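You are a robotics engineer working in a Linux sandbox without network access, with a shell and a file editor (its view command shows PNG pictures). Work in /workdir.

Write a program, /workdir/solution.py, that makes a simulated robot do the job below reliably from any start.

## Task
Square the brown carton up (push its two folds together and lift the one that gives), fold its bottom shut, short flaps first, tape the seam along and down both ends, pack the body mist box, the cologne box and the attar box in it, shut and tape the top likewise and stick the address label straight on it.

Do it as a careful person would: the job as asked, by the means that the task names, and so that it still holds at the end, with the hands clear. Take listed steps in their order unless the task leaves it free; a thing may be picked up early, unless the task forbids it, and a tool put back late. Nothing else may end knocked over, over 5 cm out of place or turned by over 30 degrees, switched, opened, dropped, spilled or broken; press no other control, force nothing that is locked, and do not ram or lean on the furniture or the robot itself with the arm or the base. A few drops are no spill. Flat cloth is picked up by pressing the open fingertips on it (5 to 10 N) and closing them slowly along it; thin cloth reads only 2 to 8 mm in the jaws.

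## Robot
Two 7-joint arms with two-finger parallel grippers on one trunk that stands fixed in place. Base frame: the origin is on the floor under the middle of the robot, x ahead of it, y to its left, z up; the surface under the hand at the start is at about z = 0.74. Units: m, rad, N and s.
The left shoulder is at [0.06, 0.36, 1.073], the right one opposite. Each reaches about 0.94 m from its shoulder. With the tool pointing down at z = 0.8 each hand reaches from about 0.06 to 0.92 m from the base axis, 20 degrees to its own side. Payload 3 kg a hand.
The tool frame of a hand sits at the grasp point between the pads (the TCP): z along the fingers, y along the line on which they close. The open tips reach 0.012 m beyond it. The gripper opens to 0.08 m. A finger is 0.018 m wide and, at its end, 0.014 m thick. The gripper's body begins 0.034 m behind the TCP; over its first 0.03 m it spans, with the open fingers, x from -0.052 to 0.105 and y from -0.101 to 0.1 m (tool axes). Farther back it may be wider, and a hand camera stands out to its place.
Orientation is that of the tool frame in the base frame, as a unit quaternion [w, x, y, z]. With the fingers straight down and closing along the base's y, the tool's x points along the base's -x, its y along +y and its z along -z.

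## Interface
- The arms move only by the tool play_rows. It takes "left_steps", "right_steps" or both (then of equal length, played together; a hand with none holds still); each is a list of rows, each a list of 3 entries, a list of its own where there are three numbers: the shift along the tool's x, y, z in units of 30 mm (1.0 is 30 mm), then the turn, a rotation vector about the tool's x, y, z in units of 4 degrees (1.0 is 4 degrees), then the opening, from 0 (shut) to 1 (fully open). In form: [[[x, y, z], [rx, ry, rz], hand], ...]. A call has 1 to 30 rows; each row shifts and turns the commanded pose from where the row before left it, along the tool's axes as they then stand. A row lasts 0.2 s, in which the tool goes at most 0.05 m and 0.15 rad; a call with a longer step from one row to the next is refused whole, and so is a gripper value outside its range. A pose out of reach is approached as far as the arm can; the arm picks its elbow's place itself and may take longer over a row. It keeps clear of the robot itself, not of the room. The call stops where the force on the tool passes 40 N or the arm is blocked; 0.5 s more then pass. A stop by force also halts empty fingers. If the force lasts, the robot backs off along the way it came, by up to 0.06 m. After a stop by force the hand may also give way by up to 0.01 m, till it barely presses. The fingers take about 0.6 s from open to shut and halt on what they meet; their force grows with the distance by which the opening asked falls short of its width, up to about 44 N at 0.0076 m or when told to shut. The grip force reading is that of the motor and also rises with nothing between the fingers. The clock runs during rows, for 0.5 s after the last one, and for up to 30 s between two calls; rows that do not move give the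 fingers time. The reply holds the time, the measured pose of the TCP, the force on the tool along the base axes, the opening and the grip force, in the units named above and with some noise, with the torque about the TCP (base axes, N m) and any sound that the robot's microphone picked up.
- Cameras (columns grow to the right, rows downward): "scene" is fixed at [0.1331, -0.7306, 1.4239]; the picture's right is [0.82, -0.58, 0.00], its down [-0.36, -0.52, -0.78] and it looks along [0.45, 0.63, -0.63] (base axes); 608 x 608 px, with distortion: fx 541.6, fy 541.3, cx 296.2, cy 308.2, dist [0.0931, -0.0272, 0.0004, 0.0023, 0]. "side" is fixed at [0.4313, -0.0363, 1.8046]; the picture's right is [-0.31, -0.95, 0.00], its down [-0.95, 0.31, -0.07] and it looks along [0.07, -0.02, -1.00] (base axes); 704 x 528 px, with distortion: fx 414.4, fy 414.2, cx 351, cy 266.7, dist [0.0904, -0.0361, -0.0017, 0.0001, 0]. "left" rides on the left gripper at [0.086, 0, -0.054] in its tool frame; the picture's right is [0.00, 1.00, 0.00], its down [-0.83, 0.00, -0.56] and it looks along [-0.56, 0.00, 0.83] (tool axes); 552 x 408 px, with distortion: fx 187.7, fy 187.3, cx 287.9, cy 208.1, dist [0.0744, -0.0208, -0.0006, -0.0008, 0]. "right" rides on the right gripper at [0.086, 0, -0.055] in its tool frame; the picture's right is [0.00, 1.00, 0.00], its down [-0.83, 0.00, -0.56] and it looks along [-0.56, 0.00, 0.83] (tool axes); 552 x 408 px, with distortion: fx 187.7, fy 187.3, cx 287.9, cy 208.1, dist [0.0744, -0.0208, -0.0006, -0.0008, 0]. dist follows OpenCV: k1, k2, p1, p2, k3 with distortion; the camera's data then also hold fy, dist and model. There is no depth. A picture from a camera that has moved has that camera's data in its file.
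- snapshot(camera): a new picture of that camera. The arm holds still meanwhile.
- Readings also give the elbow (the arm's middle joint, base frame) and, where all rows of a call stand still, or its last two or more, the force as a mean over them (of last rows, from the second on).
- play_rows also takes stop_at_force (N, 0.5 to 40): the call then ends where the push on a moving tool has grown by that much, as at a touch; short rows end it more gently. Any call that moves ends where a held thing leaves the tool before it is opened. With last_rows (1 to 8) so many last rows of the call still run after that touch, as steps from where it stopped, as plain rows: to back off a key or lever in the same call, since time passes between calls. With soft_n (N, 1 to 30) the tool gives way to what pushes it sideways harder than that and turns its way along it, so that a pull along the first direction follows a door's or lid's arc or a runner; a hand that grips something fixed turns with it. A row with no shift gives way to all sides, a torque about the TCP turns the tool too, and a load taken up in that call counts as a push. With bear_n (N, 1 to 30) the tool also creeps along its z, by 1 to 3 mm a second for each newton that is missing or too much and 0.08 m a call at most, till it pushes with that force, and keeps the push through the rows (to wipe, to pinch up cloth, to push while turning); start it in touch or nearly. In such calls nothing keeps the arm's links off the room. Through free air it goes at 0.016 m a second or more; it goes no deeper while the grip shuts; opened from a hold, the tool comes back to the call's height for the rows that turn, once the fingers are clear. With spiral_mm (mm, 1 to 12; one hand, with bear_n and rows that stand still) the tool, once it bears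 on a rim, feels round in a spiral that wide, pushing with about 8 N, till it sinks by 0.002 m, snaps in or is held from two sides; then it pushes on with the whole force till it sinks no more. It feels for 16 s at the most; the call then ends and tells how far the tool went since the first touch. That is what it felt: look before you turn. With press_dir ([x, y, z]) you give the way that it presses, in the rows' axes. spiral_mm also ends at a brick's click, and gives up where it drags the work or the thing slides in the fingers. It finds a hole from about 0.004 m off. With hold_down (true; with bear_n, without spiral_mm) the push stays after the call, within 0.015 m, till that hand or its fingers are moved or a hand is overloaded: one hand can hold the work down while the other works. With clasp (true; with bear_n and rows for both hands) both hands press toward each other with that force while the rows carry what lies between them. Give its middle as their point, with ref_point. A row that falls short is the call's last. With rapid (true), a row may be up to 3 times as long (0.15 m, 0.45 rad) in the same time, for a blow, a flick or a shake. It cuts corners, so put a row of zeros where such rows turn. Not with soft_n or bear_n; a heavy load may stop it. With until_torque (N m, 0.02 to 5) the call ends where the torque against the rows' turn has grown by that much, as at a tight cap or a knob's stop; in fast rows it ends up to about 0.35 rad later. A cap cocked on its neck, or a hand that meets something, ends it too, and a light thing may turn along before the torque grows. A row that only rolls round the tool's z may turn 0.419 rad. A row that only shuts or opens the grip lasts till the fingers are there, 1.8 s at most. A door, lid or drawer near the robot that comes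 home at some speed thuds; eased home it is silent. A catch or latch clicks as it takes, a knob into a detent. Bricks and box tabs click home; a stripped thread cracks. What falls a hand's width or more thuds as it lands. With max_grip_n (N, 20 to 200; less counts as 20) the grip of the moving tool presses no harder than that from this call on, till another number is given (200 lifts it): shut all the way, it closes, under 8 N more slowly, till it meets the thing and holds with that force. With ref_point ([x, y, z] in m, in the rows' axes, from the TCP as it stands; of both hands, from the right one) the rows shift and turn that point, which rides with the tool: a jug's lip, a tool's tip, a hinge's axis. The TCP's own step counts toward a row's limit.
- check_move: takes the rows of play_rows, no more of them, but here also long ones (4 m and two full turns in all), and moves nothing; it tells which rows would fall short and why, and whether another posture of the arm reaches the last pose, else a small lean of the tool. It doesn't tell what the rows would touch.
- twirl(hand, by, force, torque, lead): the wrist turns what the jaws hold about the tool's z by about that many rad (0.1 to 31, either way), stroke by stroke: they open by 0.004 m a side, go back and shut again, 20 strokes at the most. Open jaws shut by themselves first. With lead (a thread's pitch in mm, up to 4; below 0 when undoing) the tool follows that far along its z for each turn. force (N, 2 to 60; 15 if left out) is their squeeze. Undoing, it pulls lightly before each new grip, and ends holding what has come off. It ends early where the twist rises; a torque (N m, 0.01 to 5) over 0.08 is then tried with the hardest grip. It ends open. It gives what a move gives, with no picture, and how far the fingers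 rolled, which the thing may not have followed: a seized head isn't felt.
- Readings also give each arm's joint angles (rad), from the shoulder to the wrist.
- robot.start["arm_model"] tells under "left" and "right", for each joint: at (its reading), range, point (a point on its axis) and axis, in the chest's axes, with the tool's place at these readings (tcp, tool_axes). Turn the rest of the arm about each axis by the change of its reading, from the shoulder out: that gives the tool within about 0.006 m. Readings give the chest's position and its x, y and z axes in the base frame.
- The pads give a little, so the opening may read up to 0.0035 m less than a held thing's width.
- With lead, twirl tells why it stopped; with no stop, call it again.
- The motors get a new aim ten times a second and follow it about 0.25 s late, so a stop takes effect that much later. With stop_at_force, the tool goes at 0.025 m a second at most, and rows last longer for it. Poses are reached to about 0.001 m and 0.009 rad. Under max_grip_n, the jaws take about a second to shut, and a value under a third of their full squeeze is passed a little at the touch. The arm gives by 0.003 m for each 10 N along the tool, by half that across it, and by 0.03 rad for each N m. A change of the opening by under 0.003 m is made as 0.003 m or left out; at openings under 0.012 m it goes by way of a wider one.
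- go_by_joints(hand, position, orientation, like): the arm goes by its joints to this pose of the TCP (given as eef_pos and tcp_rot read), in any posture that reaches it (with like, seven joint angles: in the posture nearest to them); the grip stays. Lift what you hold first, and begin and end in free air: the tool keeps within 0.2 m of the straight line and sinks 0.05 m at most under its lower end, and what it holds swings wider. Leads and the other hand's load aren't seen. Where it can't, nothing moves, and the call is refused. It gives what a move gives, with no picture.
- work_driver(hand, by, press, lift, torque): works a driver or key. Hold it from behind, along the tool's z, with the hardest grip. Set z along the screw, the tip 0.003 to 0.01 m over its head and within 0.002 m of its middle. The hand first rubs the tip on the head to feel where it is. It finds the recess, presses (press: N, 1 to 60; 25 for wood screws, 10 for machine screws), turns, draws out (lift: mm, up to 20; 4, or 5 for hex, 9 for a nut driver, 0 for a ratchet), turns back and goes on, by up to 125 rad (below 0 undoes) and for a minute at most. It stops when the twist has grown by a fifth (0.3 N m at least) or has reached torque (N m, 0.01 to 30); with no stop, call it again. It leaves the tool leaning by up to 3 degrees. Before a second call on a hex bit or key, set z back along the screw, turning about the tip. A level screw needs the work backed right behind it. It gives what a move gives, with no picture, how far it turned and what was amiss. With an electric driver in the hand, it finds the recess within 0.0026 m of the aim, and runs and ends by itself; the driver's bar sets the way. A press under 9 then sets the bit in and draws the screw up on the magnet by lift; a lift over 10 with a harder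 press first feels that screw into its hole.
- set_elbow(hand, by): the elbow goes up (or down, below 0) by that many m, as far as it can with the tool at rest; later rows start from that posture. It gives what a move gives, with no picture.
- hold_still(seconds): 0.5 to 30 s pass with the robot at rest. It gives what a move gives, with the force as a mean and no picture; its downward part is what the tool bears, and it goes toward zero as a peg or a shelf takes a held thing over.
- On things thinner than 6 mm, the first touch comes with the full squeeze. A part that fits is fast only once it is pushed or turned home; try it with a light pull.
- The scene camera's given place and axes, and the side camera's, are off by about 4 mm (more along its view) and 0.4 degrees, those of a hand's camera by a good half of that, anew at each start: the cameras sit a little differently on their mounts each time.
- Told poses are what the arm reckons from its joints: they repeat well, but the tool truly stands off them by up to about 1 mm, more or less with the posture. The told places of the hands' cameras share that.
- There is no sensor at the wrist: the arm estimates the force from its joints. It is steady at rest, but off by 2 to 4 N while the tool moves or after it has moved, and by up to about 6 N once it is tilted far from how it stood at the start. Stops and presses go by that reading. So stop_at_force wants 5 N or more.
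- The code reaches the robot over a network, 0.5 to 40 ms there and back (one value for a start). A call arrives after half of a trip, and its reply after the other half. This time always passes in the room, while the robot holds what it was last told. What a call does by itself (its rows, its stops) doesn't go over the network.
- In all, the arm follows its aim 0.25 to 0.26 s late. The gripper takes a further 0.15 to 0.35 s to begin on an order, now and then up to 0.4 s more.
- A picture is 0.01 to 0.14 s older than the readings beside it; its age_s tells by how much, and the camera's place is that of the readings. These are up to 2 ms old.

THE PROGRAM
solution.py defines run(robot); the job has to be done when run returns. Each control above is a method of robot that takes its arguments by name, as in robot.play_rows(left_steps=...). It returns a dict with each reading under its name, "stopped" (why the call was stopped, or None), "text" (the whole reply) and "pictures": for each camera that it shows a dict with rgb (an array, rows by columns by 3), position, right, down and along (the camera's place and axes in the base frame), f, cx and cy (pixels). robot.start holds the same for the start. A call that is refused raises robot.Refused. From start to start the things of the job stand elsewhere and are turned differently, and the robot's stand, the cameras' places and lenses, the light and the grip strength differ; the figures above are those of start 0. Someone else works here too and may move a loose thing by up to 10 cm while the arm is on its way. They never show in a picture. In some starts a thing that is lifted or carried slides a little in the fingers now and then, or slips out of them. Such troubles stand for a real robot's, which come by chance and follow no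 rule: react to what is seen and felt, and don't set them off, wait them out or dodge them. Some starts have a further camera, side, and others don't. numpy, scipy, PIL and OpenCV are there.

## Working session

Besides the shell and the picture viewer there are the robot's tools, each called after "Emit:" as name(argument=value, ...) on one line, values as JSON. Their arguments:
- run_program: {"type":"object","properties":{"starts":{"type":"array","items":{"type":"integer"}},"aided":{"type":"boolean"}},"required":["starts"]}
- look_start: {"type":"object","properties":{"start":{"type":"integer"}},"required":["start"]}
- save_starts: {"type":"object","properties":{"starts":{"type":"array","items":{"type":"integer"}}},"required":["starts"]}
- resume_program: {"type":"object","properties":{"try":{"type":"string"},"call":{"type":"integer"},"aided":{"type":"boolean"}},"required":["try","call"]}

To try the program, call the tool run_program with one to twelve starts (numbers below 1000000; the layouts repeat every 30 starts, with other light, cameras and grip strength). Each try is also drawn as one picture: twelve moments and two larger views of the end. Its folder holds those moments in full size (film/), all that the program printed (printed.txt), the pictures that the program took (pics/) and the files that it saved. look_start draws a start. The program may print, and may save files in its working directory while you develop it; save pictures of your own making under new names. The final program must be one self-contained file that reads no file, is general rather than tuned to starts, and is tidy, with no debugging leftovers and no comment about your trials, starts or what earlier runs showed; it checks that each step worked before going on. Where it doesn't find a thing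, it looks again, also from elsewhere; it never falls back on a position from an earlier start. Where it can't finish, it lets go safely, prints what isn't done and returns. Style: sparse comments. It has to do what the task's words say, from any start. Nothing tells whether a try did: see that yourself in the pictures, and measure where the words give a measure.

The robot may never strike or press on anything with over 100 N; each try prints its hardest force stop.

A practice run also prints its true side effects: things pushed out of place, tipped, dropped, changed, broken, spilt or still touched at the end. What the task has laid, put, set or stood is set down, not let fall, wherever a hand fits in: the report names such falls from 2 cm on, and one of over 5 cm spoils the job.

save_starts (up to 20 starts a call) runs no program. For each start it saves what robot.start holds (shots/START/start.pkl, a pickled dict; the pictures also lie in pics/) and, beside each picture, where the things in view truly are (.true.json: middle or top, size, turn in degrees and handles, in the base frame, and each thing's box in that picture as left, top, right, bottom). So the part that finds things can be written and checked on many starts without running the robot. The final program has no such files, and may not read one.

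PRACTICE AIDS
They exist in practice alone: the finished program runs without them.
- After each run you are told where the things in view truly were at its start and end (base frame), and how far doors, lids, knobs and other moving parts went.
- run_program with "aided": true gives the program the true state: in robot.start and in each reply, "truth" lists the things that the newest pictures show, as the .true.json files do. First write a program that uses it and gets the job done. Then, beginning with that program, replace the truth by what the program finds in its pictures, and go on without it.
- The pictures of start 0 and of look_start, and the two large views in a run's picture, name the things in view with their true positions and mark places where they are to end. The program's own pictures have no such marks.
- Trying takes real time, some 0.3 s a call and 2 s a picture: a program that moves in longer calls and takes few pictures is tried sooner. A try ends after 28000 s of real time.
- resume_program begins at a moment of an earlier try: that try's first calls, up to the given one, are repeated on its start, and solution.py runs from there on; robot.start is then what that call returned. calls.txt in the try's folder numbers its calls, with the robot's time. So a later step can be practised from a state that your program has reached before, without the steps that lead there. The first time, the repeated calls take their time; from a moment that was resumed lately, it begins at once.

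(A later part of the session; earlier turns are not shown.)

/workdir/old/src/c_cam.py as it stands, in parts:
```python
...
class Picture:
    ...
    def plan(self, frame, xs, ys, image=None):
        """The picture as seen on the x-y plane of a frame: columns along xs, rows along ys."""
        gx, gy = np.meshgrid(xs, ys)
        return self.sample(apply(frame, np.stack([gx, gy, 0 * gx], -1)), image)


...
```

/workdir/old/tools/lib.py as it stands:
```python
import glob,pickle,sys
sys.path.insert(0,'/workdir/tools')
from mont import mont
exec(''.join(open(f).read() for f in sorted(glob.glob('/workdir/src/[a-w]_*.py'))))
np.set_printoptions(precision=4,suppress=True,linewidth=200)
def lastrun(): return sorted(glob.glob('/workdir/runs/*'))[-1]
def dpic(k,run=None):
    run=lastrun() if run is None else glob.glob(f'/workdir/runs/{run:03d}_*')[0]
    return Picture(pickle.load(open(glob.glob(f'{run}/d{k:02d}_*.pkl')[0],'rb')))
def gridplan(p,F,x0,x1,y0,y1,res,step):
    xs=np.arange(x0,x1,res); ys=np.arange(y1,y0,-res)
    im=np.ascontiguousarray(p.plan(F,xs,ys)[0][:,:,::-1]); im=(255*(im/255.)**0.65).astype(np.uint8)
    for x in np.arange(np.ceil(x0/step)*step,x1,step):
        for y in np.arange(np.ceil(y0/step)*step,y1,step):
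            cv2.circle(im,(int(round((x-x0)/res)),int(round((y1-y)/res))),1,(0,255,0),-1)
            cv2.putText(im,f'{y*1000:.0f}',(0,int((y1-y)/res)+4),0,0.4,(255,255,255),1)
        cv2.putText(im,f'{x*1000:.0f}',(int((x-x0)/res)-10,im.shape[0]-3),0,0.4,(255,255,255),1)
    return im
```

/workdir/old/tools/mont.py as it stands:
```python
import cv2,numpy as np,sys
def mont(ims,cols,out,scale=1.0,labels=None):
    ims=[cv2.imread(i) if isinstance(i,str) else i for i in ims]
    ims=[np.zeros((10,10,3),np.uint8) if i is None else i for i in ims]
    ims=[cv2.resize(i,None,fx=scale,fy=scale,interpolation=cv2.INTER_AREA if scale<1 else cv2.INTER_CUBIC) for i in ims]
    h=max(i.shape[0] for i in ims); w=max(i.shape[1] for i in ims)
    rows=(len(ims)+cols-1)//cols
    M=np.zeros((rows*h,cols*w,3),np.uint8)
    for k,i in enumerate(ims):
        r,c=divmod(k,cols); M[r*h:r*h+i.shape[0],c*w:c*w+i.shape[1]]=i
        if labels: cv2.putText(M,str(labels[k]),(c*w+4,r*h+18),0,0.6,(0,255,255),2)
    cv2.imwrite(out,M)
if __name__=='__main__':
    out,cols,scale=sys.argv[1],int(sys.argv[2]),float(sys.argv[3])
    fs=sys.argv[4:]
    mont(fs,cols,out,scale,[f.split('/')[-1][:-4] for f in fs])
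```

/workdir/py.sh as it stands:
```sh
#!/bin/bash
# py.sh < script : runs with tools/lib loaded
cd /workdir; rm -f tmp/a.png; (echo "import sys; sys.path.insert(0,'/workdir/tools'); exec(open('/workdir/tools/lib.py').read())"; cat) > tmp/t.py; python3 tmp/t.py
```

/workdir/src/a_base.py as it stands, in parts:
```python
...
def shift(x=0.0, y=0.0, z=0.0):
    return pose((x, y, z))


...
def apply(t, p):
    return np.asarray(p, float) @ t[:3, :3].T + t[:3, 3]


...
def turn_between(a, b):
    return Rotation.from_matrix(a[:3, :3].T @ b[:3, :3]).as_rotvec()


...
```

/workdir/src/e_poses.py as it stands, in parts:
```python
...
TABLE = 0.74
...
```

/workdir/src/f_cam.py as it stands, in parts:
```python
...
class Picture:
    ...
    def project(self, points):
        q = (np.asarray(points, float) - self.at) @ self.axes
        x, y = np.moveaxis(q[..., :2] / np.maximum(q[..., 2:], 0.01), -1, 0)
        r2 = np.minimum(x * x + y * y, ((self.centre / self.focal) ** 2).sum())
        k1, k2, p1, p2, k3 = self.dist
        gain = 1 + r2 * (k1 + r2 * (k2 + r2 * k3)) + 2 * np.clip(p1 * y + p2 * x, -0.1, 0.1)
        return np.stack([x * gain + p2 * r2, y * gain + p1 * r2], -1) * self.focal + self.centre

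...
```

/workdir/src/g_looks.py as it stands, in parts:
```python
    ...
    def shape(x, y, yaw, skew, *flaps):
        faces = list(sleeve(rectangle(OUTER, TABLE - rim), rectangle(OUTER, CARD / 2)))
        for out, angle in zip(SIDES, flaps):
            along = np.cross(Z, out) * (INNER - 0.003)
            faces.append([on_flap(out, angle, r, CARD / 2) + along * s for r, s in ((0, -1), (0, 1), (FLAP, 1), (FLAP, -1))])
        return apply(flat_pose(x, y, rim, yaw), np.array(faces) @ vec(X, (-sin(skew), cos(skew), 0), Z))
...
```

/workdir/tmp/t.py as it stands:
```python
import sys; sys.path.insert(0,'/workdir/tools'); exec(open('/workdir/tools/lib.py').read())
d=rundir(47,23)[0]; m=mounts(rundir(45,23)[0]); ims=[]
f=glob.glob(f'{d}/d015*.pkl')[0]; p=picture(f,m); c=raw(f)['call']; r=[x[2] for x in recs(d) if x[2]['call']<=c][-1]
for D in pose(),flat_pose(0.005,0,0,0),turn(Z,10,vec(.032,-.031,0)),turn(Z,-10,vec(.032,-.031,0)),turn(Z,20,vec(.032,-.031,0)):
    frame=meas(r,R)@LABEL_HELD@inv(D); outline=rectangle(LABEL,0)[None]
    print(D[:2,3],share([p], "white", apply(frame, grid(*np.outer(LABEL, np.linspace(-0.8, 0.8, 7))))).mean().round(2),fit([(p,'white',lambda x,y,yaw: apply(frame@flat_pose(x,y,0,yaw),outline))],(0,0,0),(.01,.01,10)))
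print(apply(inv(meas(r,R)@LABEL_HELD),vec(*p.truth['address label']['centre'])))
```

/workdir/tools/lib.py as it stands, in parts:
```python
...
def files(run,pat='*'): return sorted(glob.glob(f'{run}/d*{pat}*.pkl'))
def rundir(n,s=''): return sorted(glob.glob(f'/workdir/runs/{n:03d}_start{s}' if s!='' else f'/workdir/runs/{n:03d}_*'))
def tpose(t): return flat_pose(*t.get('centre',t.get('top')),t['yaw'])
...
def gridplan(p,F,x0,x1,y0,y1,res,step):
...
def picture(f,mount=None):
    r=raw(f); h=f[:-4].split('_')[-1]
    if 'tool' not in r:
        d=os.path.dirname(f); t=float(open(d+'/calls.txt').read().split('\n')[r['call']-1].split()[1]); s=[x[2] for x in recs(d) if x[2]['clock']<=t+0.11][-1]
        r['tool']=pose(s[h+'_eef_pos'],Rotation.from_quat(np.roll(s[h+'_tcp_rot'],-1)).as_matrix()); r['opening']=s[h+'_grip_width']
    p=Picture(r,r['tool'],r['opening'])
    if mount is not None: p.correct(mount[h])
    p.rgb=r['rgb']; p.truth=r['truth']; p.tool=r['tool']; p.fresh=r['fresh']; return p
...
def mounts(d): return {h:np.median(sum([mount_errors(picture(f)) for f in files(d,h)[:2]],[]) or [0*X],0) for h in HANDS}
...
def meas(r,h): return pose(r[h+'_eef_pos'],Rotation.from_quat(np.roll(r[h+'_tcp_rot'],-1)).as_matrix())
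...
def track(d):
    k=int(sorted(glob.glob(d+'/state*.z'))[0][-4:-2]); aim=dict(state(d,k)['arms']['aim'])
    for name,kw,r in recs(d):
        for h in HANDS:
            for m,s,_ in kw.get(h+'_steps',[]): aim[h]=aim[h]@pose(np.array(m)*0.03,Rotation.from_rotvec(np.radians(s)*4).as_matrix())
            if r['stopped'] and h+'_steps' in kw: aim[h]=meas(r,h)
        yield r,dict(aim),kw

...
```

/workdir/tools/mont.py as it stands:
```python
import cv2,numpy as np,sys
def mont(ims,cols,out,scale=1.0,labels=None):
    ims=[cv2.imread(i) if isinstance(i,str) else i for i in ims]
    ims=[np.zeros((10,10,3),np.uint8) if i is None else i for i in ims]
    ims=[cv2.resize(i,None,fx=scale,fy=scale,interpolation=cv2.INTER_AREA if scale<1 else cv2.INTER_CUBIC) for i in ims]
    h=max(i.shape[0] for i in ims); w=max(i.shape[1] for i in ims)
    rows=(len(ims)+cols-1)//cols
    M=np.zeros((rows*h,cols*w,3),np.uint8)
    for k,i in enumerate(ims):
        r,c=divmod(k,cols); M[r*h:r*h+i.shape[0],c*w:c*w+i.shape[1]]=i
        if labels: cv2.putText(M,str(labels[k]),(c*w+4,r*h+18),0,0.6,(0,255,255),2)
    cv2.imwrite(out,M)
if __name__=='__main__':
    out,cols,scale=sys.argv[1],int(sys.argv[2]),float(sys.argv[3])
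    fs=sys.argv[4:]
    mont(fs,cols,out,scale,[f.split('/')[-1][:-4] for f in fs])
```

```bash
cd /workdir && cat tools/roll2.py; cat mk.sh l.sh; P=123 python3 tools/roll2.py 048_start1 0 | head -70
```

```text
# compact roller log: roll2.py run [nth taping]
exec(open('/workdir/tools/lib.py').read())
import re
d=glob.glob('/workdir/runs/'+sys.argv[1])[0]; nth=int(sys.argv[2]) if len(sys.argv)>2 else 0; part=os.environ.get('P','123')
log=open(d+'/log.txt').read().split('\n'); Ks={}; tail={}
for l in log:
    if l.startswith('@carton') and 'NOT' not in l: K=eval(re.search(r'\(.*?\)',l)[0]); e=l
    m=re.match(r'!?#(\d+) ',l)
    if m and 'K' in dir(): Ks[int(m[1])]=K,e; tail[int(m[1])]=re.sub(r'gun=\S+|heard: |\||t90','',re.split(r' w0\.\d+',l)[-1]).strip()[:50].replace('carton=','K')
n=-1; was=False; out=[]; ph=0
for r,aim,kw in track(d):
    w=r['where']; now='touch' in w
    if now and not was: n+=1; ph=1
    was=now
    if n!=nth or not re.match('touch|roll|hop',w) or 'right_steps' not in kw: continue
    m=meas(r,R); rol=inv(GUN_GRIP)@pose(ROLLER); k,e=Ks[r['call']]
    if now: top=UPENDED if (m@rol)[2,3]>0.83 else UPRIGHT
    K=flat_pose(*k[:2],top+SHUT,k[2]); a,b=[(inv(K)@t@rol)[[0,2],3]*1000 for t in (aim[R],m)]; F=(np.array(r['right_wrist_force'])@K[:3,:3])[[0,2]]
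    T=np.array(r['right_wrist_torque'])@K[:3,1]
    if w.startswith('hop'): ph+=not now; l0,F0,T0=a-b,F,T
    if 'l0' not in dir() or str(ph) not in part: continue
    if now and b[0]<-125 and not w.startswith('hop'): continue
    i=int(ph==2); sg=(1,-1,-1)[ph-1]
    out.append((f"\n#{r['call']} L{r['left_wrist_force'][2]:.0f} G{r['right_finger_force']:.0f} "*w.startswith('hop'))+f"{b[0]:.0f},{b[1]:.0f} l{sg*(a-b-l0)[i]:.1f} F{-sg*(F-F0)[i]:.0f} T{abs(T-T0)*100:.0f}"+(f" w{r['right_grip_width']*1e4:.0f}" if abs(r['right_grip_width']-.0221)>1e-4 else '')+(' '+tail[r['call']]).rstrip()+' |')
print(sys.argv[1],e[e.index('('):],*out)
#!/bin/bash
# mk.sh "py settings" [rundir step] : dev build; prints the call number to resume from
cd /workdir; cat src/[a-w]_*.py src/dev.py > solution.py; echo "$1" >> solution.py
if [ -n "$2" ]; then python3 - <<F
import zlib,base64,pickle,glob
d=glob.glob('runs/$2*')[0]; b=open(f'{d}/state{$3:02d}.z','rb').read(); print(d,'call',pickle.loads(zlib.decompress(b))['n']); open('solution.py','a').write(f'_RESUME={base64.b64encode(b)!r}\n')
F
fi
python3 -m py_compile solution.py
#!/bin/bash
# l.sh [regex] [run prefix] : log lines (default: steps, vision, troubles)
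cd /workdir; r=${2:-$(ls runs | tail -1 | cut -c1-3)}
for d in runs/$r*; do echo "--- $d"; grep -E "${1:-^[=@!]}" $d/log.txt | sed -E 's/([LR])\[[^]]*\] F/\1/g; s/ w0\.0[78][0-9]*//g; s/ w0\.0/ w/g; s/ t=[0-9.]*//' | cut -c1-${W:-190}; done
048_start1 (0.426,0.006,-145) err -3,5,-0.0 skew 2 [86, 89, 85, 85] 
#181 L21 G25 -131,-45 l0.0 F-0 T0 | -121,-45 l0.1 F-0 T18 | -117,-45 l-0.2 F-1 T16 | -116,-46 l2.6 F2 T57 | -116,-46 l3.7 F3 T69 | -115,-46 l4.2 F4 T65 | -114,-45 l4.3 F4 T73 | -112,-44 l3.9 F4 T76 w223 | -111,-44 l5.0 F4 T80 w223 | -110,-43 l5.5 F4 T75 w226 | -109,-25 l3.3 F4 T82 w228 | -109,-6 l1.8 F3 T61 w228 | 
#194 L21 G25 -90,18 l-0.0 F0 T0 | -91,13 l2.8 F7 T37 | -91,12 l3.5 F8 T52 | -91,12 l4.4 F9 T55 | -91,11 l4.3 F10 T61 | -92,11 l4.9 F11 T67 | -76,11 l3.9 F9 T55 | -75,11 l4.4 F11 T64 | -76,11 l4.8 F12 T83 | -76,11 l5.4 F12 T83 | -77,10 l5.6 F13 T73 w223 | -55,11 l4.2 F11 T68 w223 | -55,11 l4.5 F11 T61 w223 | -55,11 l4.9 F11 T63 w223 | -55,11 l5.3 F12 T71 w223 | -55,11 l6.1 F14 T71 w223 | -31,10 l3.3 F12 T100 w274 | 5,15 l0.7 F3 T54 w281 fb=80  ft=-2 | 47,18 l0.8 F3 T21 fb=88 | 47,16 l1.6 F6 T23 | 47,16 l2.3 F8 T29 | 47,16 l3.5 F11 T23 | 46,16 l4.4 F15 T56 | 79,15 l1.3 F5 T5 | 79,15 l3.0 F8 T19 | 78,15 l3.8 F11 T27 | 79,14 l4.3 F11 T50 | 79,14 l5.1 F11 T50 | 104,13 l1.0 F4 T28 w223 | 104,13 l2.4 F6 T40 w223 | 104,13 l3.5 F6 T44 w223 | 104,12 l4.3 F10 T74 w223 | 104,12 l5.0 F10 T74 w223 | 
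#231 L15 G25 128,-11 l-0.0 F0 T0 fb=59 K[390,56,861]y-145 | 118,-8 l0.3 F-0 T9 | 114,-9 l2.7 F3 T43 | 112,-9 l2.9 F2 T50 w223 | 110,-9 l3.3 F1 T43 w226 | 109,-9 l3.5 F2 T48 w228 | 109,-27 l1.6 F1 T44 w228 | 109,-45 l1.8 F1 T19 w228 | 108,-44 l1.2 F2 T8 w228 | 109,-45 l1.2 F4 T13 w228 fb=68 | 110,-45 l2.0 F4 T10 w228 fb=74 | 110,-46 l0.7 F4 T34 w228 fb=81 K[390,58,861]y-144 | 112,-47 l2.4 F4 T35 w228 fb=84 | 112,-47 l2.0 F5 T29 w228 fb=87 |
```

```bash
cd /workdir && ls runs/048_start1 | head -30; ls runs/048_start1/*.png | head -50; sed -n 1,200p tools/lib.py
```

```text
calls.txt
d001_survey.look_left.pkl
d001_survey.look_left.png
d002_survey.look_right.pkl
d002_survey.look_right.png
d003_survey.look_left.pkl
d003_survey.look_left.png
d004_survey.look_right.pkl
d004_survey.look_right.png
d005_after0_scene.pkl
d005_after0_scene.png
d006_hover.look_at_flat_left.pkl
d006_hover.look_at_flat_left.png
d007_hover.look_at_flat_right.pkl
d007_hover.look_at_flat_right.png
d008_hover.take_left.pkl
d008_hover.take_left.png
d009_still_there.g_left.pkl
d009_still_there.g_left.png
d010_hover.take_left.pkl
d010_hover.take_left.png
d011_still_there.g_left.pkl
d011_still_there.g_left.png
d012_hover.take_left.pkl
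d012_hover.take_left.png
d013_still_there.g_left.pkl
d013_still_there.g_left.png
d014_hover.take_left.pkl
d014_hover.take_left.png
d015_hover.take_left.pkl
runs/048_start1/d001_survey.look_left.png
runs/048_start1/d002_survey.look_right.png
runs/048_start1/d003_survey.look_left.png
runs/048_start1/d004_survey.look_right.png
runs/048_start1/d005_after0_scene.png
runs/048_start1/d006_hover.look_at_flat_left.png
runs/048_start1/d007_hover.look_at_flat_right.png
runs/048_start1/d008_hover.take_left.png
runs/048_start1/d009_still_there.g_left.png
runs/048_start1/d010_hover.take_left.png
runs/048_start1/d011_still_there.g_left.png
runs/048_start1/d012_hover.take_left.png
runs/048_start1/d013_still_there.g_left.png
runs/048_start1/d014_hover.take_left.png
runs/048_start1/d015_hover.take_left.png
runs/048_start1/d016_still_there.g_left.png
runs/048_start1/d017_hover.look_at_flat_left.png
runs/048_start1/d018_hover.look_at_flat_right.png
runs/048_start1/d019_between_hands.g_left.png
runs/048_start1/d020_between_hands.g_right.png
runs/048_start1/d021_after1_scene.png
runs/048_start1/d022_measure_carton.fold_short_left.png
runs/048_start1/d023_measure_carton.fold_short_right.png
runs/048_start1/d024_measure_carton.fold_short_left.png
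runs/048_start1/d025_measure_carton.fold_short_right.png
runs/048_start1/d026_after2_scene.png
runs/048_start1/d027_measure_carton.settle_left.png
runs/048_start1/d028_measure_carton.settle_right.png
runs/048_start1/d029_measure_carton.settle_left.png
runs/048_start1/d030_measure_carton.settle_right.png
runs/048_start1/d031_measure_carton.shut_right.png
runs/048_start1/d032_measure_carton.shut_right.png
runs/048_start1/d033_hover.take_right.png
runs/048_start1/d034_still_there.g_right.png
runs/048_start1/d035_fail_scene.png
runs/048_start1/d036_measure_carton.settle_left.png
runs/048_start1/d037_measure_carton.settle_right.png
runs/048_start1/d038_measure_carton.shut_right.png
runs/048_start1/d039_measure_carton.shut_right.png
runs/048_start1/d040_hover.take_right.png
runs/048_start1/d041_still_there.g_right.png
runs/048_start1/d042_fail_scene.png
runs/048_start1/d043_measure_carton.settle_left.png
runs/048_start1/d044_measure_carton.settle_right.png
runs/048_start1/d045_measure_carton.shut_right.png
runs/048_start1/d046_measure_carton.shut_right.png
runs/048_start1/d047_hover.take_right.png
runs/048_start1/d048_still_there.g_right.png
runs/048_start1/d049_fail_scene.png
runs/048_start1/d050_measure_carton.settle_left.png
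import glob,pickle,sys,time,os
sys.path.insert(0,'/workdir/tools')
from mont import mont
exec(''.join(open(f).read() for f in sorted(glob.glob('/workdir/src/[a-w]_*.py'))))
np.set_printoptions(precision=4,suppress=True,linewidth=200)
def lastrun(): return sorted(glob.glob('/workdir/runs/*'))[-1]
def raw(f):
    d=pickle.load(open(f[:-4]+'.pkl','rb')); d['rgb']=np.ascontiguousarray(cv2.imread(f[:-4]+'.png')[:,:,::-1]); return d
def files(run,pat='*'): return sorted(glob.glob(f'{run}/d*{pat}*.pkl'))
def rundir(n,s=''): return sorted(glob.glob(f'/workdir/runs/{n:03d}_start{s}' if s!='' else f'/workdir/runs/{n:03d}_*'))
def tpose(t): return flat_pose(*t.get('centre',t.get('top')),t['yaw'])
SURV=sorted([d for n in (34,35,36) for d in rundir(n)],key=lambda d:int(d.split('start')[1]))
def gridplan(p,F,x0,x1,y0,y1,res,step):
    xs=np.arange(x0,x1,res); ys=np.arange(y1,y0,-res)
    im=np.ascontiguousarray(p.plan(F,xs,ys)[0][:,:,::-1]); im=(255*(im/255.)**0.65).astype(np.uint8)
    for x in np.arange(np.ceil(x0/step)*step,x1,step):
        for y in np.arange(np.ceil(y0/step)*step,y1,step):
            cv2.circle(im,(int(round((x-x0)/res)),int(round((y1-y)/res))),1,(0,255,0),-1)
            cv2.putText(im,f'{y*1000:.0f}',(0,int((y1-y)/res)+4),0,0.4,(255,255,255),1)
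        cv2.putText(im,f'{x*1000:.0f}',(int((x-x0)/res)-10,im.shape[0]-3),0,0.4,(255,255,255),1)
    return im
def recs(d):
    f=open(d+'/rec.pkl','rb'); out=[]
    try:
        while 1: out.append(pickle.load(f))
    except EOFError: return out
def picture(f,mount=None):
    r=raw(f); h=f[:-4].split('_')[-1]
    if 'tool' not in r:
        d=os.path.dirname(f); t=float(open(d+'/calls.txt').read().split('\n')[r['call']-1].split()[1]); s=[x[2] for x in recs(d) if x[2]['clock']<=t+0.11][-1]
        r['tool']=pose(s[h+'_eef_pos'],Rotation.from_quat(np.roll(s[h+'_tcp_rot'],-1)).as_matrix()); r['opening']=s[h+'_grip_width']
    p=Picture(r,r['tool'],r['opening'])
    if mount is not None: p.correct(mount[h])
    p.rgb=r['rgb']; p.truth=r['truth']; p.tool=r['tool']; p.fresh=r['fresh']; return p
def classes(p):
    im=np.zeros(p.rgb.shape,np.uint8)
    for k,c in dict(table=(90,60,30),card=(60,130,190),tape=(0,255,0),crimson=(160,0,255),red=(0,0,255),yellow=(0,255,255),navy=(255,60,60),white=(255,255,255),black=(110,110,110)).items(): im[p.masks[k]>0.5]=c
    im[p.clear<0.5]//=3; return im
def drawn(p,faces,im=None):
    im=np.ascontiguousarray(p.rgb[:,:,::-1]) if im is None else im
    for q in p.project(rims(faces)).reshape(-1,2): cv2.circle(im,tuple(np.int32(q.round()).tolist()),0,(0,255,0),-1)
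    return im
def tr(T,n):
    k={'flat carton':'brown carton','tape gun':'red tape gun','label':'address label','leaflet':'carton leaflet'}.get(n,n)
    if k not in T: return None
    F=tpose(T[k])
    if n=='flat carton': F=F@shift(0.07)
    return vec(F[0,3],F[1,3],yaw_of(F)+(90 if 'box' in n else 0))
def err(v,t,n): e=v-t; return vec(e[0]*1000,e[1]*1000,wrap(e[2],180 if 'box' in n else 360))
def camerr(p,v):
    C=pose(p.at,p.axes); return C@inv(pose(v[:3],Rotation.from_rotvec(np.radians(v[3:6])).as_matrix()))@inv(C)
def mounts(d): return {h:np.median(sum([mount_errors(picture(f)) for f in files(d,h)[:2]],[]) or [0*X],0) for h in HANDS}
def ktrue(T):
    t=T['brown carton']; up=t['centre'][2]<0.83; sk=(T['right wall']['now']-90); K=flat_pose(*t['centre'][:2],UPRIGHT if up else UPENDED,t['yaw'])@shift(-0.07*sin(sk),(0.00175+0.07*cos(sk))*(-1 if up else 1)); sk*=-1 if up else 1
    e='top' if up else 'bottom'; g=lambda n:[v['now'] for k,v in T.items() if k.startswith(n) and e in k][0]
    return K,sk,[g('left'),g('right'),*((g('back'),g('front')) if up else (g('front'),g('back')))]
def meas(r,h): return pose(r[h+'_eef_pos'],Rotation.from_quat(np.roll(r[h+'_tcp_rot'],-1)).as_matrix())
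def state(d,k):
    import zlib; return pickle.loads(zlib.decompress(open(f'{d}/state{k:02d}.z','rb').read()))
def track(d):
    k=int(sorted(glob.glob(d+'/state*.z'))[0][-4:-2]); aim=dict(state(d,k)['arms']['aim'])
    for name,kw,r in recs(d):
        for h in HANDS:
            for m,s,_ in kw.get(h+'_steps',[]): aim[h]=aim[h]@pose(np.array(m)*0.03,Rotation.from_rotvec(np.radians(s)*4).as_matrix())
            if r['stopped'] and h+'_steps' in kw: aim[h]=meas(r,h)
        yield r,dict(aim),kw

def unfold(p,K,res=0.0008):
    """end wall, top, end wall in a row"""
    u=np.arange(-0.2035,0.2035,res); v=np.arange(0.08,-0.08,-res); U,V=np.meshgrid(u,v)
    P=np.stack([np.clip(U,-0.1035,0.1035),V,SHUT+0.0015-np.maximum(0,np.abs(U)-0.1035)],-1); q=p.project(apply(K,P)).astype(np.float32)
    im=cv2.remap(np.ascontiguousarray(p.rgb[:,:,::-1]),q[...,0],q[...,1],cv2.INTER_CUBIC); c=apply(inv(K),p.at)
    im[(np.abs(U)>0.1035)&(np.sign(U)*c[0]<0.11)]=0; return im
```

```bash
cd /workdir && for s in 0 2 24; do P=123 python3 tools/roll2.py 048_start$s 0; done; for s in 0 1 2 3 5 7 9 14 19 24 28; do echo -n "$s: "; P=1 python3 tools/roll2.py 048_start$s 0 | grep -o ' G[0-9]*' | head -1; done
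```

```text
048_start0 (0.468,0.004,-153) err -1,3,0.4 skew 3 [85, 86, 87, 86]
048_start2 (0.425,0.035,-142) err 1,4,0.8 skew 1 [85, 84, 90, 88] 
#156 L16 G42 -131,-44 l0.0 F-0 T0 | -121,-44 l0.1 F1 T0 | -118,-45 l-0.0 F-0 T6 | -117,-45 l2.1 F3 T49 | -117,-45 l4.2 F3 T70 rip | -117,-45 l5.3 F3 T80 | -117,-44 l5.8 F5 T94 | -116,-26 l5.3 F4 T81 rip | -116,-7 l5.4 F5 T98 rip | 
#166 L16 G42 -92,19 l-0.0 F0 T0 | -94,16 l4.7 F11 T53 rip | -79,16 l4.3 F10 T52 rip  lb=90 | -59,16 l4.0 F10 T58 rip | -23,17 l3.9 F12 T24 rip | 10,17 l4.2 F16 T30 rip | 46,17 l3.8 F13 T63 rip | 78,17 l3.6 F10 T40 w218 rip | 104,16 l3.1 F10 T48 w218 rip | 
#180 L16 G42 127,-6 l-0.0 F0 T0 | 120,-6 l3.3 F3 T40 rip | 120,-7 l5.0 F6 T48 | 120,-25 l4.8 F4 T59 rip | 120,-43 l5.0 F5 T51 rip | 119,-43 l4.8 F7 T74 | 118,-43 l4.3 F4 T65 | 118,-43 l4.6 F7 T82 | 119,-43 l6.1 F8 T86 snap |
048_start24 (0.450,0.034,-152) err -1,5,-0.0 skew 3 [71, 88, 65, 88] 
#165 L20 G43 -131,-45 l0.0 F-0 T0 w220 | -121,-46 l-0.4 F-1 T4 w220 | -119,-46 l1.8 F0 T37 w220 | -119,-48 l4.8 F3 T80 w220 rip | -119,-46 l6.3 F5 T97 w220 | -118,-27 l5.8 F5 T97 w220 rip | -118,-8 l5.7 F6 T98 w220 rip | 
#173 L20 G44 -95,18 l-0.0 F0 T0 w220 rip | -95,16 l5.9 F10 T65 w220 | -81,16 l5.0 F9 T44 w220 rip | -60,16 l4.7 F10 T46 w220 rip | -25,17 l4.6 F12 T24 w220 rip | 10,17 l4.5 F11 T8 w220 rip | 45,17 l5.0 F11 T49 w220 rip | 76,16 l5.2 F10 T67 w220 rip | 101,16 l4.5 F8 T66 w220 rip | 
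#190 L14 G43 126,-9 l-0.0 F0 T0 w220 | 119,-7 l2.6 F4 T52 w220 rip | 119,-8 l4.3 F6 T70 w220 | 118,-26 l4.0 F4 T63 w220 rip | 118,-27 l4.7 F6 T71 w220 | 118,-44 l4.3 F7 T52 w220 rip | 117,-44 l4.1 F5 T66 w220 | 116,-44 l4.1 F6 T82 w220 snap, rip | 117,-44 l5.7 F7 T76 w220 snap |
0: 1:  G25
2:  G42
3:  G20
5: 7:  G38
9:  G24
14:  G25
19: 24:  G43
28:  G30
```

```bash
cd /workdir && ./py.sh <<'E'
d=rundir(48,1)[0]; m=mounts(d)
ims=[]
for f in files(d,'hover.take_right')[:1]+files(d,'still_there.g_right')[:1]:
    p=picture(f,m); T=p.truth; print(T['red tape gun'] if 'red tape gun' in T else T.keys())
    G=tpose(T['red tape gun']); G[2,3]=TABLE
    ims.append(gridplan(p,G@shift(z=0.045),-0.17,0.18,-0.09,0.08,0.0004,0.02))
    ims.append(cv2.resize(np.ascontiguousarray(p.rgb[:,:,::-1]),(575,425)))
cv2.imwrite('tmp/a.png',np.vstack([np.hstack(ims[:2]),np.hstack(ims[2:])]))
E
```

```text
{'name': 'red tape gun', 'centre': [0.593, -0.63, 0.769], 'size': [0.307, 0.125, 0.058], 'yaw': -15.0, 'tilt': 0, 'foot_top_z': [0.74, 0.798], 'handles': [[0.498, -0.622, 0.769]]}Traceback (most recent call last):
  File "/workdir/tmp/t.py", line 7, in <module>
    ims.append(gridplan(p,G@shift(z=0.045),-0.17,0.18,-0.09,0.08,0.0004,0.02))
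               ~~~~~~~~^^^^^^^^^^^^^^^^^^^^^^^^^^^^^^^^^^^^^^^^^^^^^^^^^^^^^^
  File "<string>", line 15, in gridplan
AttributeError: 'Picture' object has no attribute 'plan'. Did you mean: 'planes'?
```

View /workdir/tmp/a.png

```text
The path /workdir/tmp/a.png does not exist. Please provide a valid path.
```

```bash
cd /workdir && python3 - <<'E'
s=open('tools/lib.py').read()
s=s.replace("im=np.ascontiguousarray(p.plan(F,xs,ys)[0][:,:,::-1]);","U,V=np.meshgrid(xs,ys); q=p.project(apply(F,np.stack([U,V,0*U],-1))).astype(np.float32); im=cv2.remap(np.ascontiguousarray(p.rgb[:,:,::-1]),q[...,0],q[...,1],cv2.INTER_CUBIC);")
open('tools/lib.py','w').write(s)
E
./py.sh <<'E'
d=rundir(48,2)[0]; m=mounts(d)
ims=[]
for f in files(d,'hover.take_right')[:1]+files(d,'still_there.g_right')[:1]:
    p=picture(f,m); T=p.truth
    G=tpose(T['red tape gun']); G[2,3]=TABLE
    ims.append(gridplan(p,G@shift(z=0.045),-0.17,0.18,-0.09,0.08,0.0004,0.02))
    ims.append(cv2.resize(np.ascontiguousarray(p.rgb[:,:,::-1]),(575,ims[-1].shape[0])))
cv2.imwrite('tmp/a.png',np.vstack([np.hstack(ims[:2]),np.hstack(ims[2:])]))
E
```

```text
(no output)
```

View /workdir/tmp/a.png

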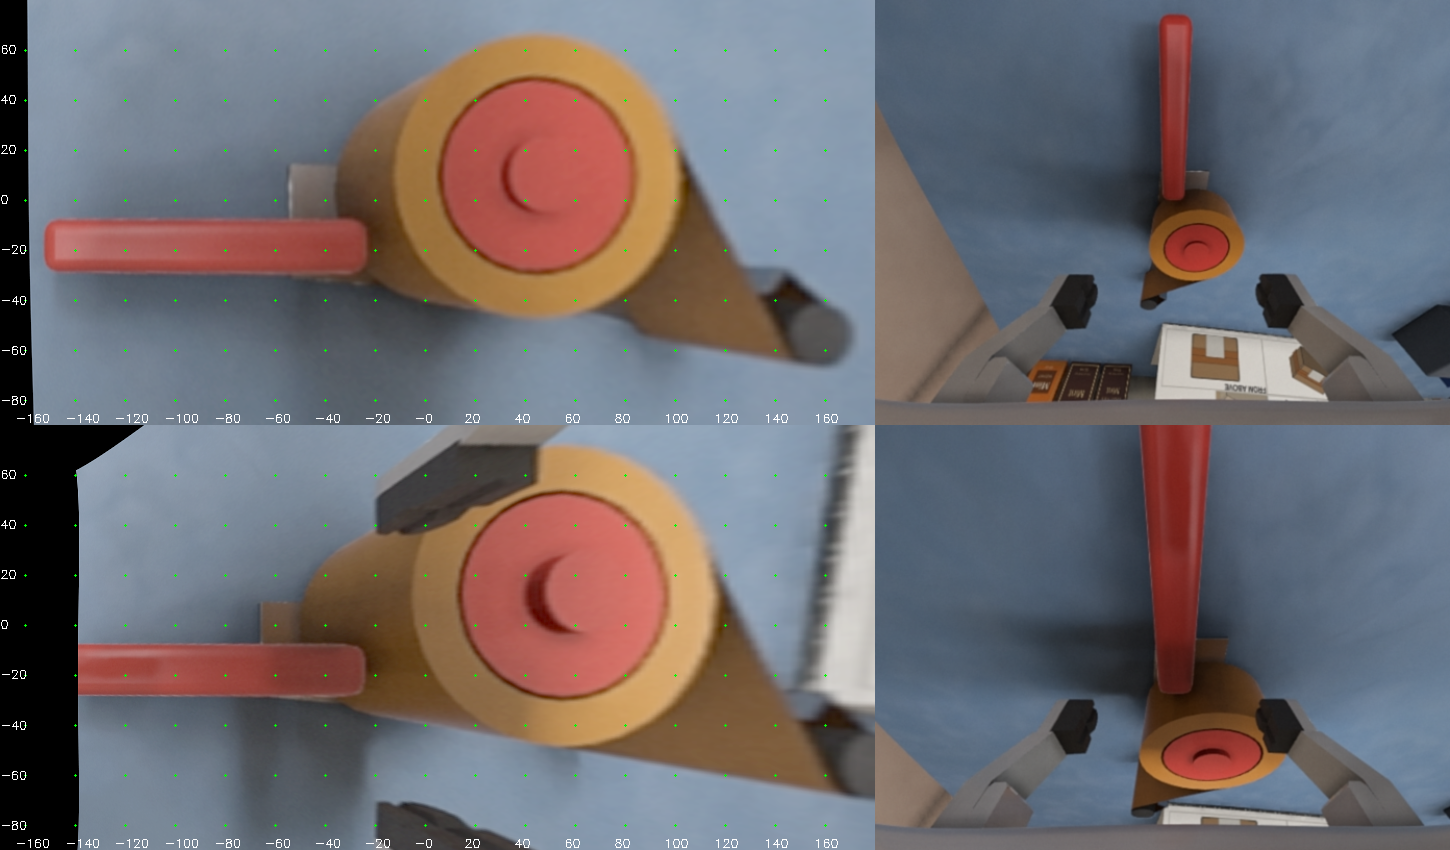

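```bash
cd /workdir && cat src/dev.py | head -90; grep -nE '^!?#(17[0-9]|18[0-2]) ' runs/048_start1/log.txt | cut -c1-260
```

```text
# ---- DEV
import time as _time, pickle as _pickle, sys as _sys, traceback as _tb, zlib as _z, base64 as _b64
np.set_printoptions(precision=4, suppress=True, linewidth=200)
_LOG = open("log.txt", "w"); _REC = open("rec.pkl", "wb"); _T0 = _time.time()
_RESUME = None; _UPTO = 99; _STRICT = False; _FAILS = 4; _PEEK = ()
def log(*a):
    print(*a, file=_LOG); _LOG.flush()
def _where(n=2):
    f = _sys._getframe(); out = []
    while f:
        if isinstance(f.f_locals.get('self'), (Job, Roller, Scene)) and f.f_code.co_name not in ('attempt', 'shoot') and f.f_code.co_name[0] not in '_<': out.append(f.f_code.co_name)
        f = f.f_back
    return '.'.join(out[:n])
class Spy:
    def __init__(s, robot):
        s._r = robot; s.start = robot.start; s.Refused = robot.Refused; s.n = s.fails = 0; s.truth = {}; s.fresh = set(); s.seen = {}; s.k = 0; s.last = robot.start; s.take(robot.start); s.brief(); s.tag = ''
    def take(s, r):
        if r.get("truth"):
            s.fresh = set()
            for t in r["truth"]:
                n = t["name"].replace("brown carton ", ""); s.truth[n] = t; s.fresh.add(n)
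    def __getattr__(s, name):
        f = getattr(s._r, name)
        def g(**kw):
            s.n += 1
            try: r = f(**kw)
            except s.Refused as e:
                log(f"!#{s.n} {name} REFUSED {e}"); raise
            s.take(r)
            if "clock" in r:
                s.last = r; w = _where()
                _pickle.dump((name, kw, {**{k: v for k, v in r.items() if k != "pictures"}, 'call': s.n, 'where': w}), _REC); _REC.flush()
                extra = [l[:140] for l in r["text"].split("\n") if not l.startswith(("left_", "right_", "chest", "clock", "left joints", "right joints", "stops so far"))]
                hs = [h for h in (L, R) if h + "_steps" in kw or kw.get("hand") == h] or [L, R]
                bad = any(not e.startswith('heard') or 'thud' in e for e in extra)
                log(f"{'!' * bad}#{s.n} {w}{'/J' * (name == 'go_by_joints')} t={r['clock']}", *[f"{h[0].upper()}{r[h+'_eef_pos']} F{np.round(r[h+'_wrist_force']).astype(int).tolist()} w{r[h+'_grip_width']}".replace(", ", ",") for h in hs], *extra, s.brief())
            return r
        return g
    def brief(s):
        out = []
        for n in sorted(s.fresh, key=lambda n: n.split()[1:2] + [n]):
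            t = s.truth[n]
            if "now" in t: k, x, v = "".join(w[0] for w in n.split()[:2]), vec(t['now'] / 2.5), f"{t['now']:.0f}"
            else:
                c = t.get('centre', t.get('top')); k = n.replace("brown ", "").replace("red tape ", "").replace("address ", "")[:6]
                x = vec(*np.array(c) / 0.0015, t.get('yaw', 0) / 1.5, t.get('tilt', 0) / 1.5); v = f"{np.round(np.array(c) * 1000).astype(int).tolist()}y{t.get('yaw'):.0f}t{t.get('tilt')}".replace(" ", "")
            if k in ("bw", "lw", "inside"):
                if k == "inside" or "right wall" in s.fresh: continue
                a = t['now'] if k == 'lw' else 180 - t['now']; k, x, v = "rw", vec(a / 2.5), f"{a:.0f}"
            if n in ("label feeder", "carton leaflet"): k = n[-6:]
            if k not in s.seen: s.seen[k] = x
            if np.abs(s.seen[k] - x).max() > 1: out.append(f"{k}={v}"); s.seen[k] = x
        return "| " + " ".join(out) if out else ""
    def snapshot(s, camera, tag=None):
        r = s.__getattr__("snapshot")(camera=camera); p = dict(r["pictures"][camera]); s.k += 1; tag = tag or _where()
        name = f"d{s.k:03d}_{tag}_{camera}"
        cv2.imwrite(name + ".png", p.pop("rgb")[:, :, ::-1]); p["truth"] = dict(s.truth); p["fresh"] = set(s.fresh); p["call"] = s.n
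        if camera in HANDS: p['tool'] = s.job.arms.measured(camera); p['opening'] = s.job.arms.width(camera); sc = s.job.scene; p['belief'] = (sc.carton, sc.skew, sc.flaps.copy(), dict(sc.places))
        _pickle.dump(p, open(name + ".pkl", "wb")); log("pic", s.k, tag, camera, s.brief())
        return r
def _true(T, n):
    k = {'flat carton': 'brown carton', 'tape gun': 'red tape gun', 'label': 'address label', 'leaflet': 'carton leaflet'}.get(n, n)
    if k not in T: return None
    F = flat_pose(*T[k]['centre'], T[k]['yaw'] + 90 * ('box' in n))
    return F @ shift(0.07) if n == 'flat carton' else F
def _fmt(K): return f'({K[0,3]:.3f},{K[1,3]:.3f},{yaw_of(K):.0f})'
def _err(K, T): return '' if T is None else f' err {(K[0,3]-T[0,3])*1000:.0f},{(K[1,3]-T[1,3])*1000:.0f},{wrap(yaw_of(K)-yaw_of(T),180):.1f}'
_see, _see_carton, _fit, _spot = Scene.see, Scene.see_carton, fit, spot; _Q = []
def fit(*a):
    r = _fit(*a); _Q.append(f'{r[1]:.2f}'); return r
def spot(*a):
    r = _spot(*a); _Q.append(f's{r[1]:.2f}'); return r
def _see2(self, name, *a, **k):
    _Q.clear(); r = _see(self, name, *a, **k)
    log('@see', name, *_Q, _fmt(self.places[name]) + _err(self.places[name], _true(self.arms.robot.truth, name)) if r else 'NOT SEEN'); return r
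def _see_carton2(self, *a, **k):
    _Q.clear(); r = _see_carton(self, *a, **k); t = self.arms.robot.truth.get('brown carton')
    log('@carton', self.arms.robot.k, *_Q, _fmt(self.carton) + _err(self.carton, t and flat_pose(*t['centre'], t['yaw']) @ shift(-0.07 * sin(self.arms.robot.truth['right wall']['now'] - 90), math.copysign(0.0717, t['centre'][2] - 0.83))) + f' skew {self.skew:.0f} {self.flaps.round().astype(int).tolist()}' if r else 'NOT SEEN'); return r
Scene.see, Scene.see_carton = _see2, _see_carton2
def _watch(n):
    f = getattr(Scene, n)
    def g(self, *a):
        _Q.clear(); r = f(self, *a); log('@' + n, self.arms.robot.k, *[x for x in a if isinstance(x, str)], *_Q[-2:], _fmt(r) if np.ndim(r) else r); return r
    setattr(Scene, n, g)
for _n in 'still_there', 'between_hands', 'is_taped', 'is_packed', 'see_label': _watch(_n)
_let_go = Job.let_go
def _let_go2(self):
    e = _sys.exc_info()[1]
200:#171 take.tape t=338.7 R[0.5512,-0.6343,0.819] F[1,0,0] w0.0794 
203:#173 take.tape t=340.1 R[0.5514,-0.6341,0.8038] F[0,0,0] w0.0595 
204:#174 take.tape t=342.2 R[0.551,-0.6342,0.7679] F[1,0,0] w0.0595 
205:#175 take.tape t=344.5 R[0.5504,-0.6343,0.7685] F[1,0,0] w0.0221 | gun=[593,-628,769]y-16t0
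206:#176 take.tape t=345.4 R[0.5502,-0.6344,0.7831] F[0,1,-6] w0.0221 | gun=[593,-628,783]y-16t1
207:#177 touch.tape t=348.4 R[0.5501,-0.6346,1.147] F[0,-1,-5] w0.0221 | gun=[591,-628,1134]y-16t19
208:#178 touch.tape t=352.5 R[0.6268,0.1475,1.1485] F[2,-1,-5] w0.0221 | gun=[619,158,1107]y177t107
209:#179 touch.tape/J t=353.8 R[0.6276,0.1478,1.1481] F[2,-1,-5] w0.0221 
210:#180 touch.tape t=355.7 R[0.6274,0.1472,1.0148] F[2,0,-5] w0.0221 | gun=[619,158,973]y177t107
211:#181 hop.touch t=357.2 R[0.6172,0.1402,1.0151] F[2,0,-6] w0.0221 | gun=[609,151,973]y177t107
212:#182 touch.tape t=358.3 R[0.6172,0.1402,1.0151] F[2,0,-6] w0.0221 
```

```bash
cd /workdir && for s in 0 1 2 3 5 7 9 14 19 24 28; do echo -n "$s: "; grep -E '^!?#[0-9]+ (take.tape|touch.tape|hop.touch)' runs/048_start$s/log.txt | grep -oE 'gun=\S+' | sed -E 's/gun=\[[-0-9]+,[-0-9]+,([0-9]+)\]y[-0-9]+t/\1t/' | awk -F't' '{if ($2!=p) printf "%s ",$0; p=$2}'; echo; done
./py.sh <<'E'
for s in (1,2,3,9,14,24,28):
  for r,aim,kw in track(rundir(48,s)[0]):
    if r['where']=='take.tape' and r['right_grip_width']<0.03: print(s,r['call'],r['right_eef_pos'][2],r['right_finger_force'],r['right_wrist_force'],np.round(np.array(r['right_wrist_torque'])@aim[R][:3,:3],2), np.round(turn_between(aim[R],meas(r,R))/0.03,2)) if r['right_eef_pos'][2]>.775 else 0
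E
```

```text
0: 1101t89 968t90 783t0 1037t90 
1: 783t1 1134t19 1107t107 784t0 1105t90 784t0 1133t19 1107t107 784t0 1147t1 1105t90 
2: 1107t90 783t0 1037t90 
3: 779t4 1134t19 1105t107 781t5 1135t19 1108t107 779t4 1133t19 1107t107 769t0 779t4 1134t19 1107t107 
5: 1103t90 
7: 1105t90 
9: 1104t91 972t90 783t1 1148t0 1107t91 784t0 1147t1 1105t91 784t0 1104t91 971t90 
14: 1105t90 784t0 1102t90 784t0 1105t90 783t1 1102t91 
19: 1105t90 
24: 1105t90 784t0 1039t90 
28: 1104t90 783t0 1035t90 783t0 1037t90 769t0 1037t90 784t0 1038t90 
1 176 0.7831 24.5 [0.2, 1.1, -6.0] [0.12 0.44 0.12] [ 0.03  0.2  -0.  ]
1 284 0.7841 25.5 [0.8, -0.8, -5.8] [-0.06  0.6   0.19] [-0.   -0.    0.03]
1 358 0.7838 24.9 [0.5, -0.2, -5.4] [0.26 0.39 0.19] [ 0.01  0.07 -0.  ]
1 468 0.7842 25.2 [0.1, 0.1, -4.1] [ 0.04  0.31 -0.01] [-0.01  0.57  0.09]
2 152 0.7828 42.4 [-0.2, -0.6, -4.4] [0.02 0.37 0.14] [ 0.05  0.21 -0.01]
2 398 0.7837 42.9 [0.5, -0.9, -4.7] [-0.3   0.24  0.23] [ 0.12  0.14 -0.01]
3 145 0.7829 19.9 [-0.8, 0.2, -3.0] [0.08 0.   0.04] [0.19 0.15 0.02]
3 225 0.7838 20.9 [-0.8, 0.9, -4.6] [ 0.04 -0.17  0.17] [0.   0.62 0.11]
3 312 0.7819 20.6 [-0.4, 0.7, -3.6] [-0.02  0.01  0.12] [0.2  0.2  0.04]
3 400 0.7814 20.5 [-0.2, 1.1, -3.6] [0.1  0.02 0.07] [ 0.04  0.2  -0.02]
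9 156 0.7843 24.2 [-1.6, -1.8, -4.9] [0.24 0.06 0.02] [ 0.05  0.08 -0.01]
9 245 0.785 23.8 [0.1, -1.6, -5.4] [-0.14  0.39 -0.04] [ 0.13  0.51 -0.1 ]
9 336 0.7838 24.0 [-1.1, -2.7, -4.2] [-0.15  0.2   0.07] [ 0.1   0.31 -0.08]
9 416 0.7834 23.9 [-2.3, -1.1, -4.3] [-0.03  0.11  0.08] [ 0.2   0.42 -0.03]
14 162 0.7841 25.3 [-1.6, 0.5, -5.9] [ 0.23  0.11 -0.09] [-0.14  0.05  0.12]
14 250 0.7837 25.4 [-0.8, -0.3, -5.4] [ 0.04  0.09 -0.05] [0.21 0.56 0.24]
14 331 0.7839 24.9 [-1.4, -0.2, -6.1] [ 0.1   0.13 -0.06] [0.09 0.48 0.36]
14 411 0.7835 25.2 [-1.4, 0.4, -5.1] [ 0.19  0.12 -0.05] [-0.21  0.64 -0.14]
24 161 0.7842 43.1 [2.6, 2.8, -4.7] [0.27 0.7  0.01] [0.05 0.08 0.07]
24 415 0.7834 42.8 [0.5, 1.2, -6.1] [0.19 0.52 0.04] [ 0.15  0.4  -0.  ]
28 151 0.7839 30.0 [1.3, 0.4, -5.1] [0.34 0.13 0.  ] [-0.   -0.   -0.08]
28 393 0.7823 29.9 [0.5, 1.1, -4.6] [ 0.4   0.32 -0.05] [-0.13 -0.01  0.05]
28 475 0.7843 30.0 [0.0, 0.1, -4.9] [0.06 0.27 0.12] [0.1  0.55 0.04]
28 557 0.7842 30.3 [-0.5, 1.4, -3.4] [0.47 0.07 0.19] [ 0.03  0.48 -0.08]
28 636 0.7838 29.8 [-1.4, 2.4, -4.3] [0.46 0.14 0.26] [ 0.1   0.55 -0.01]
```

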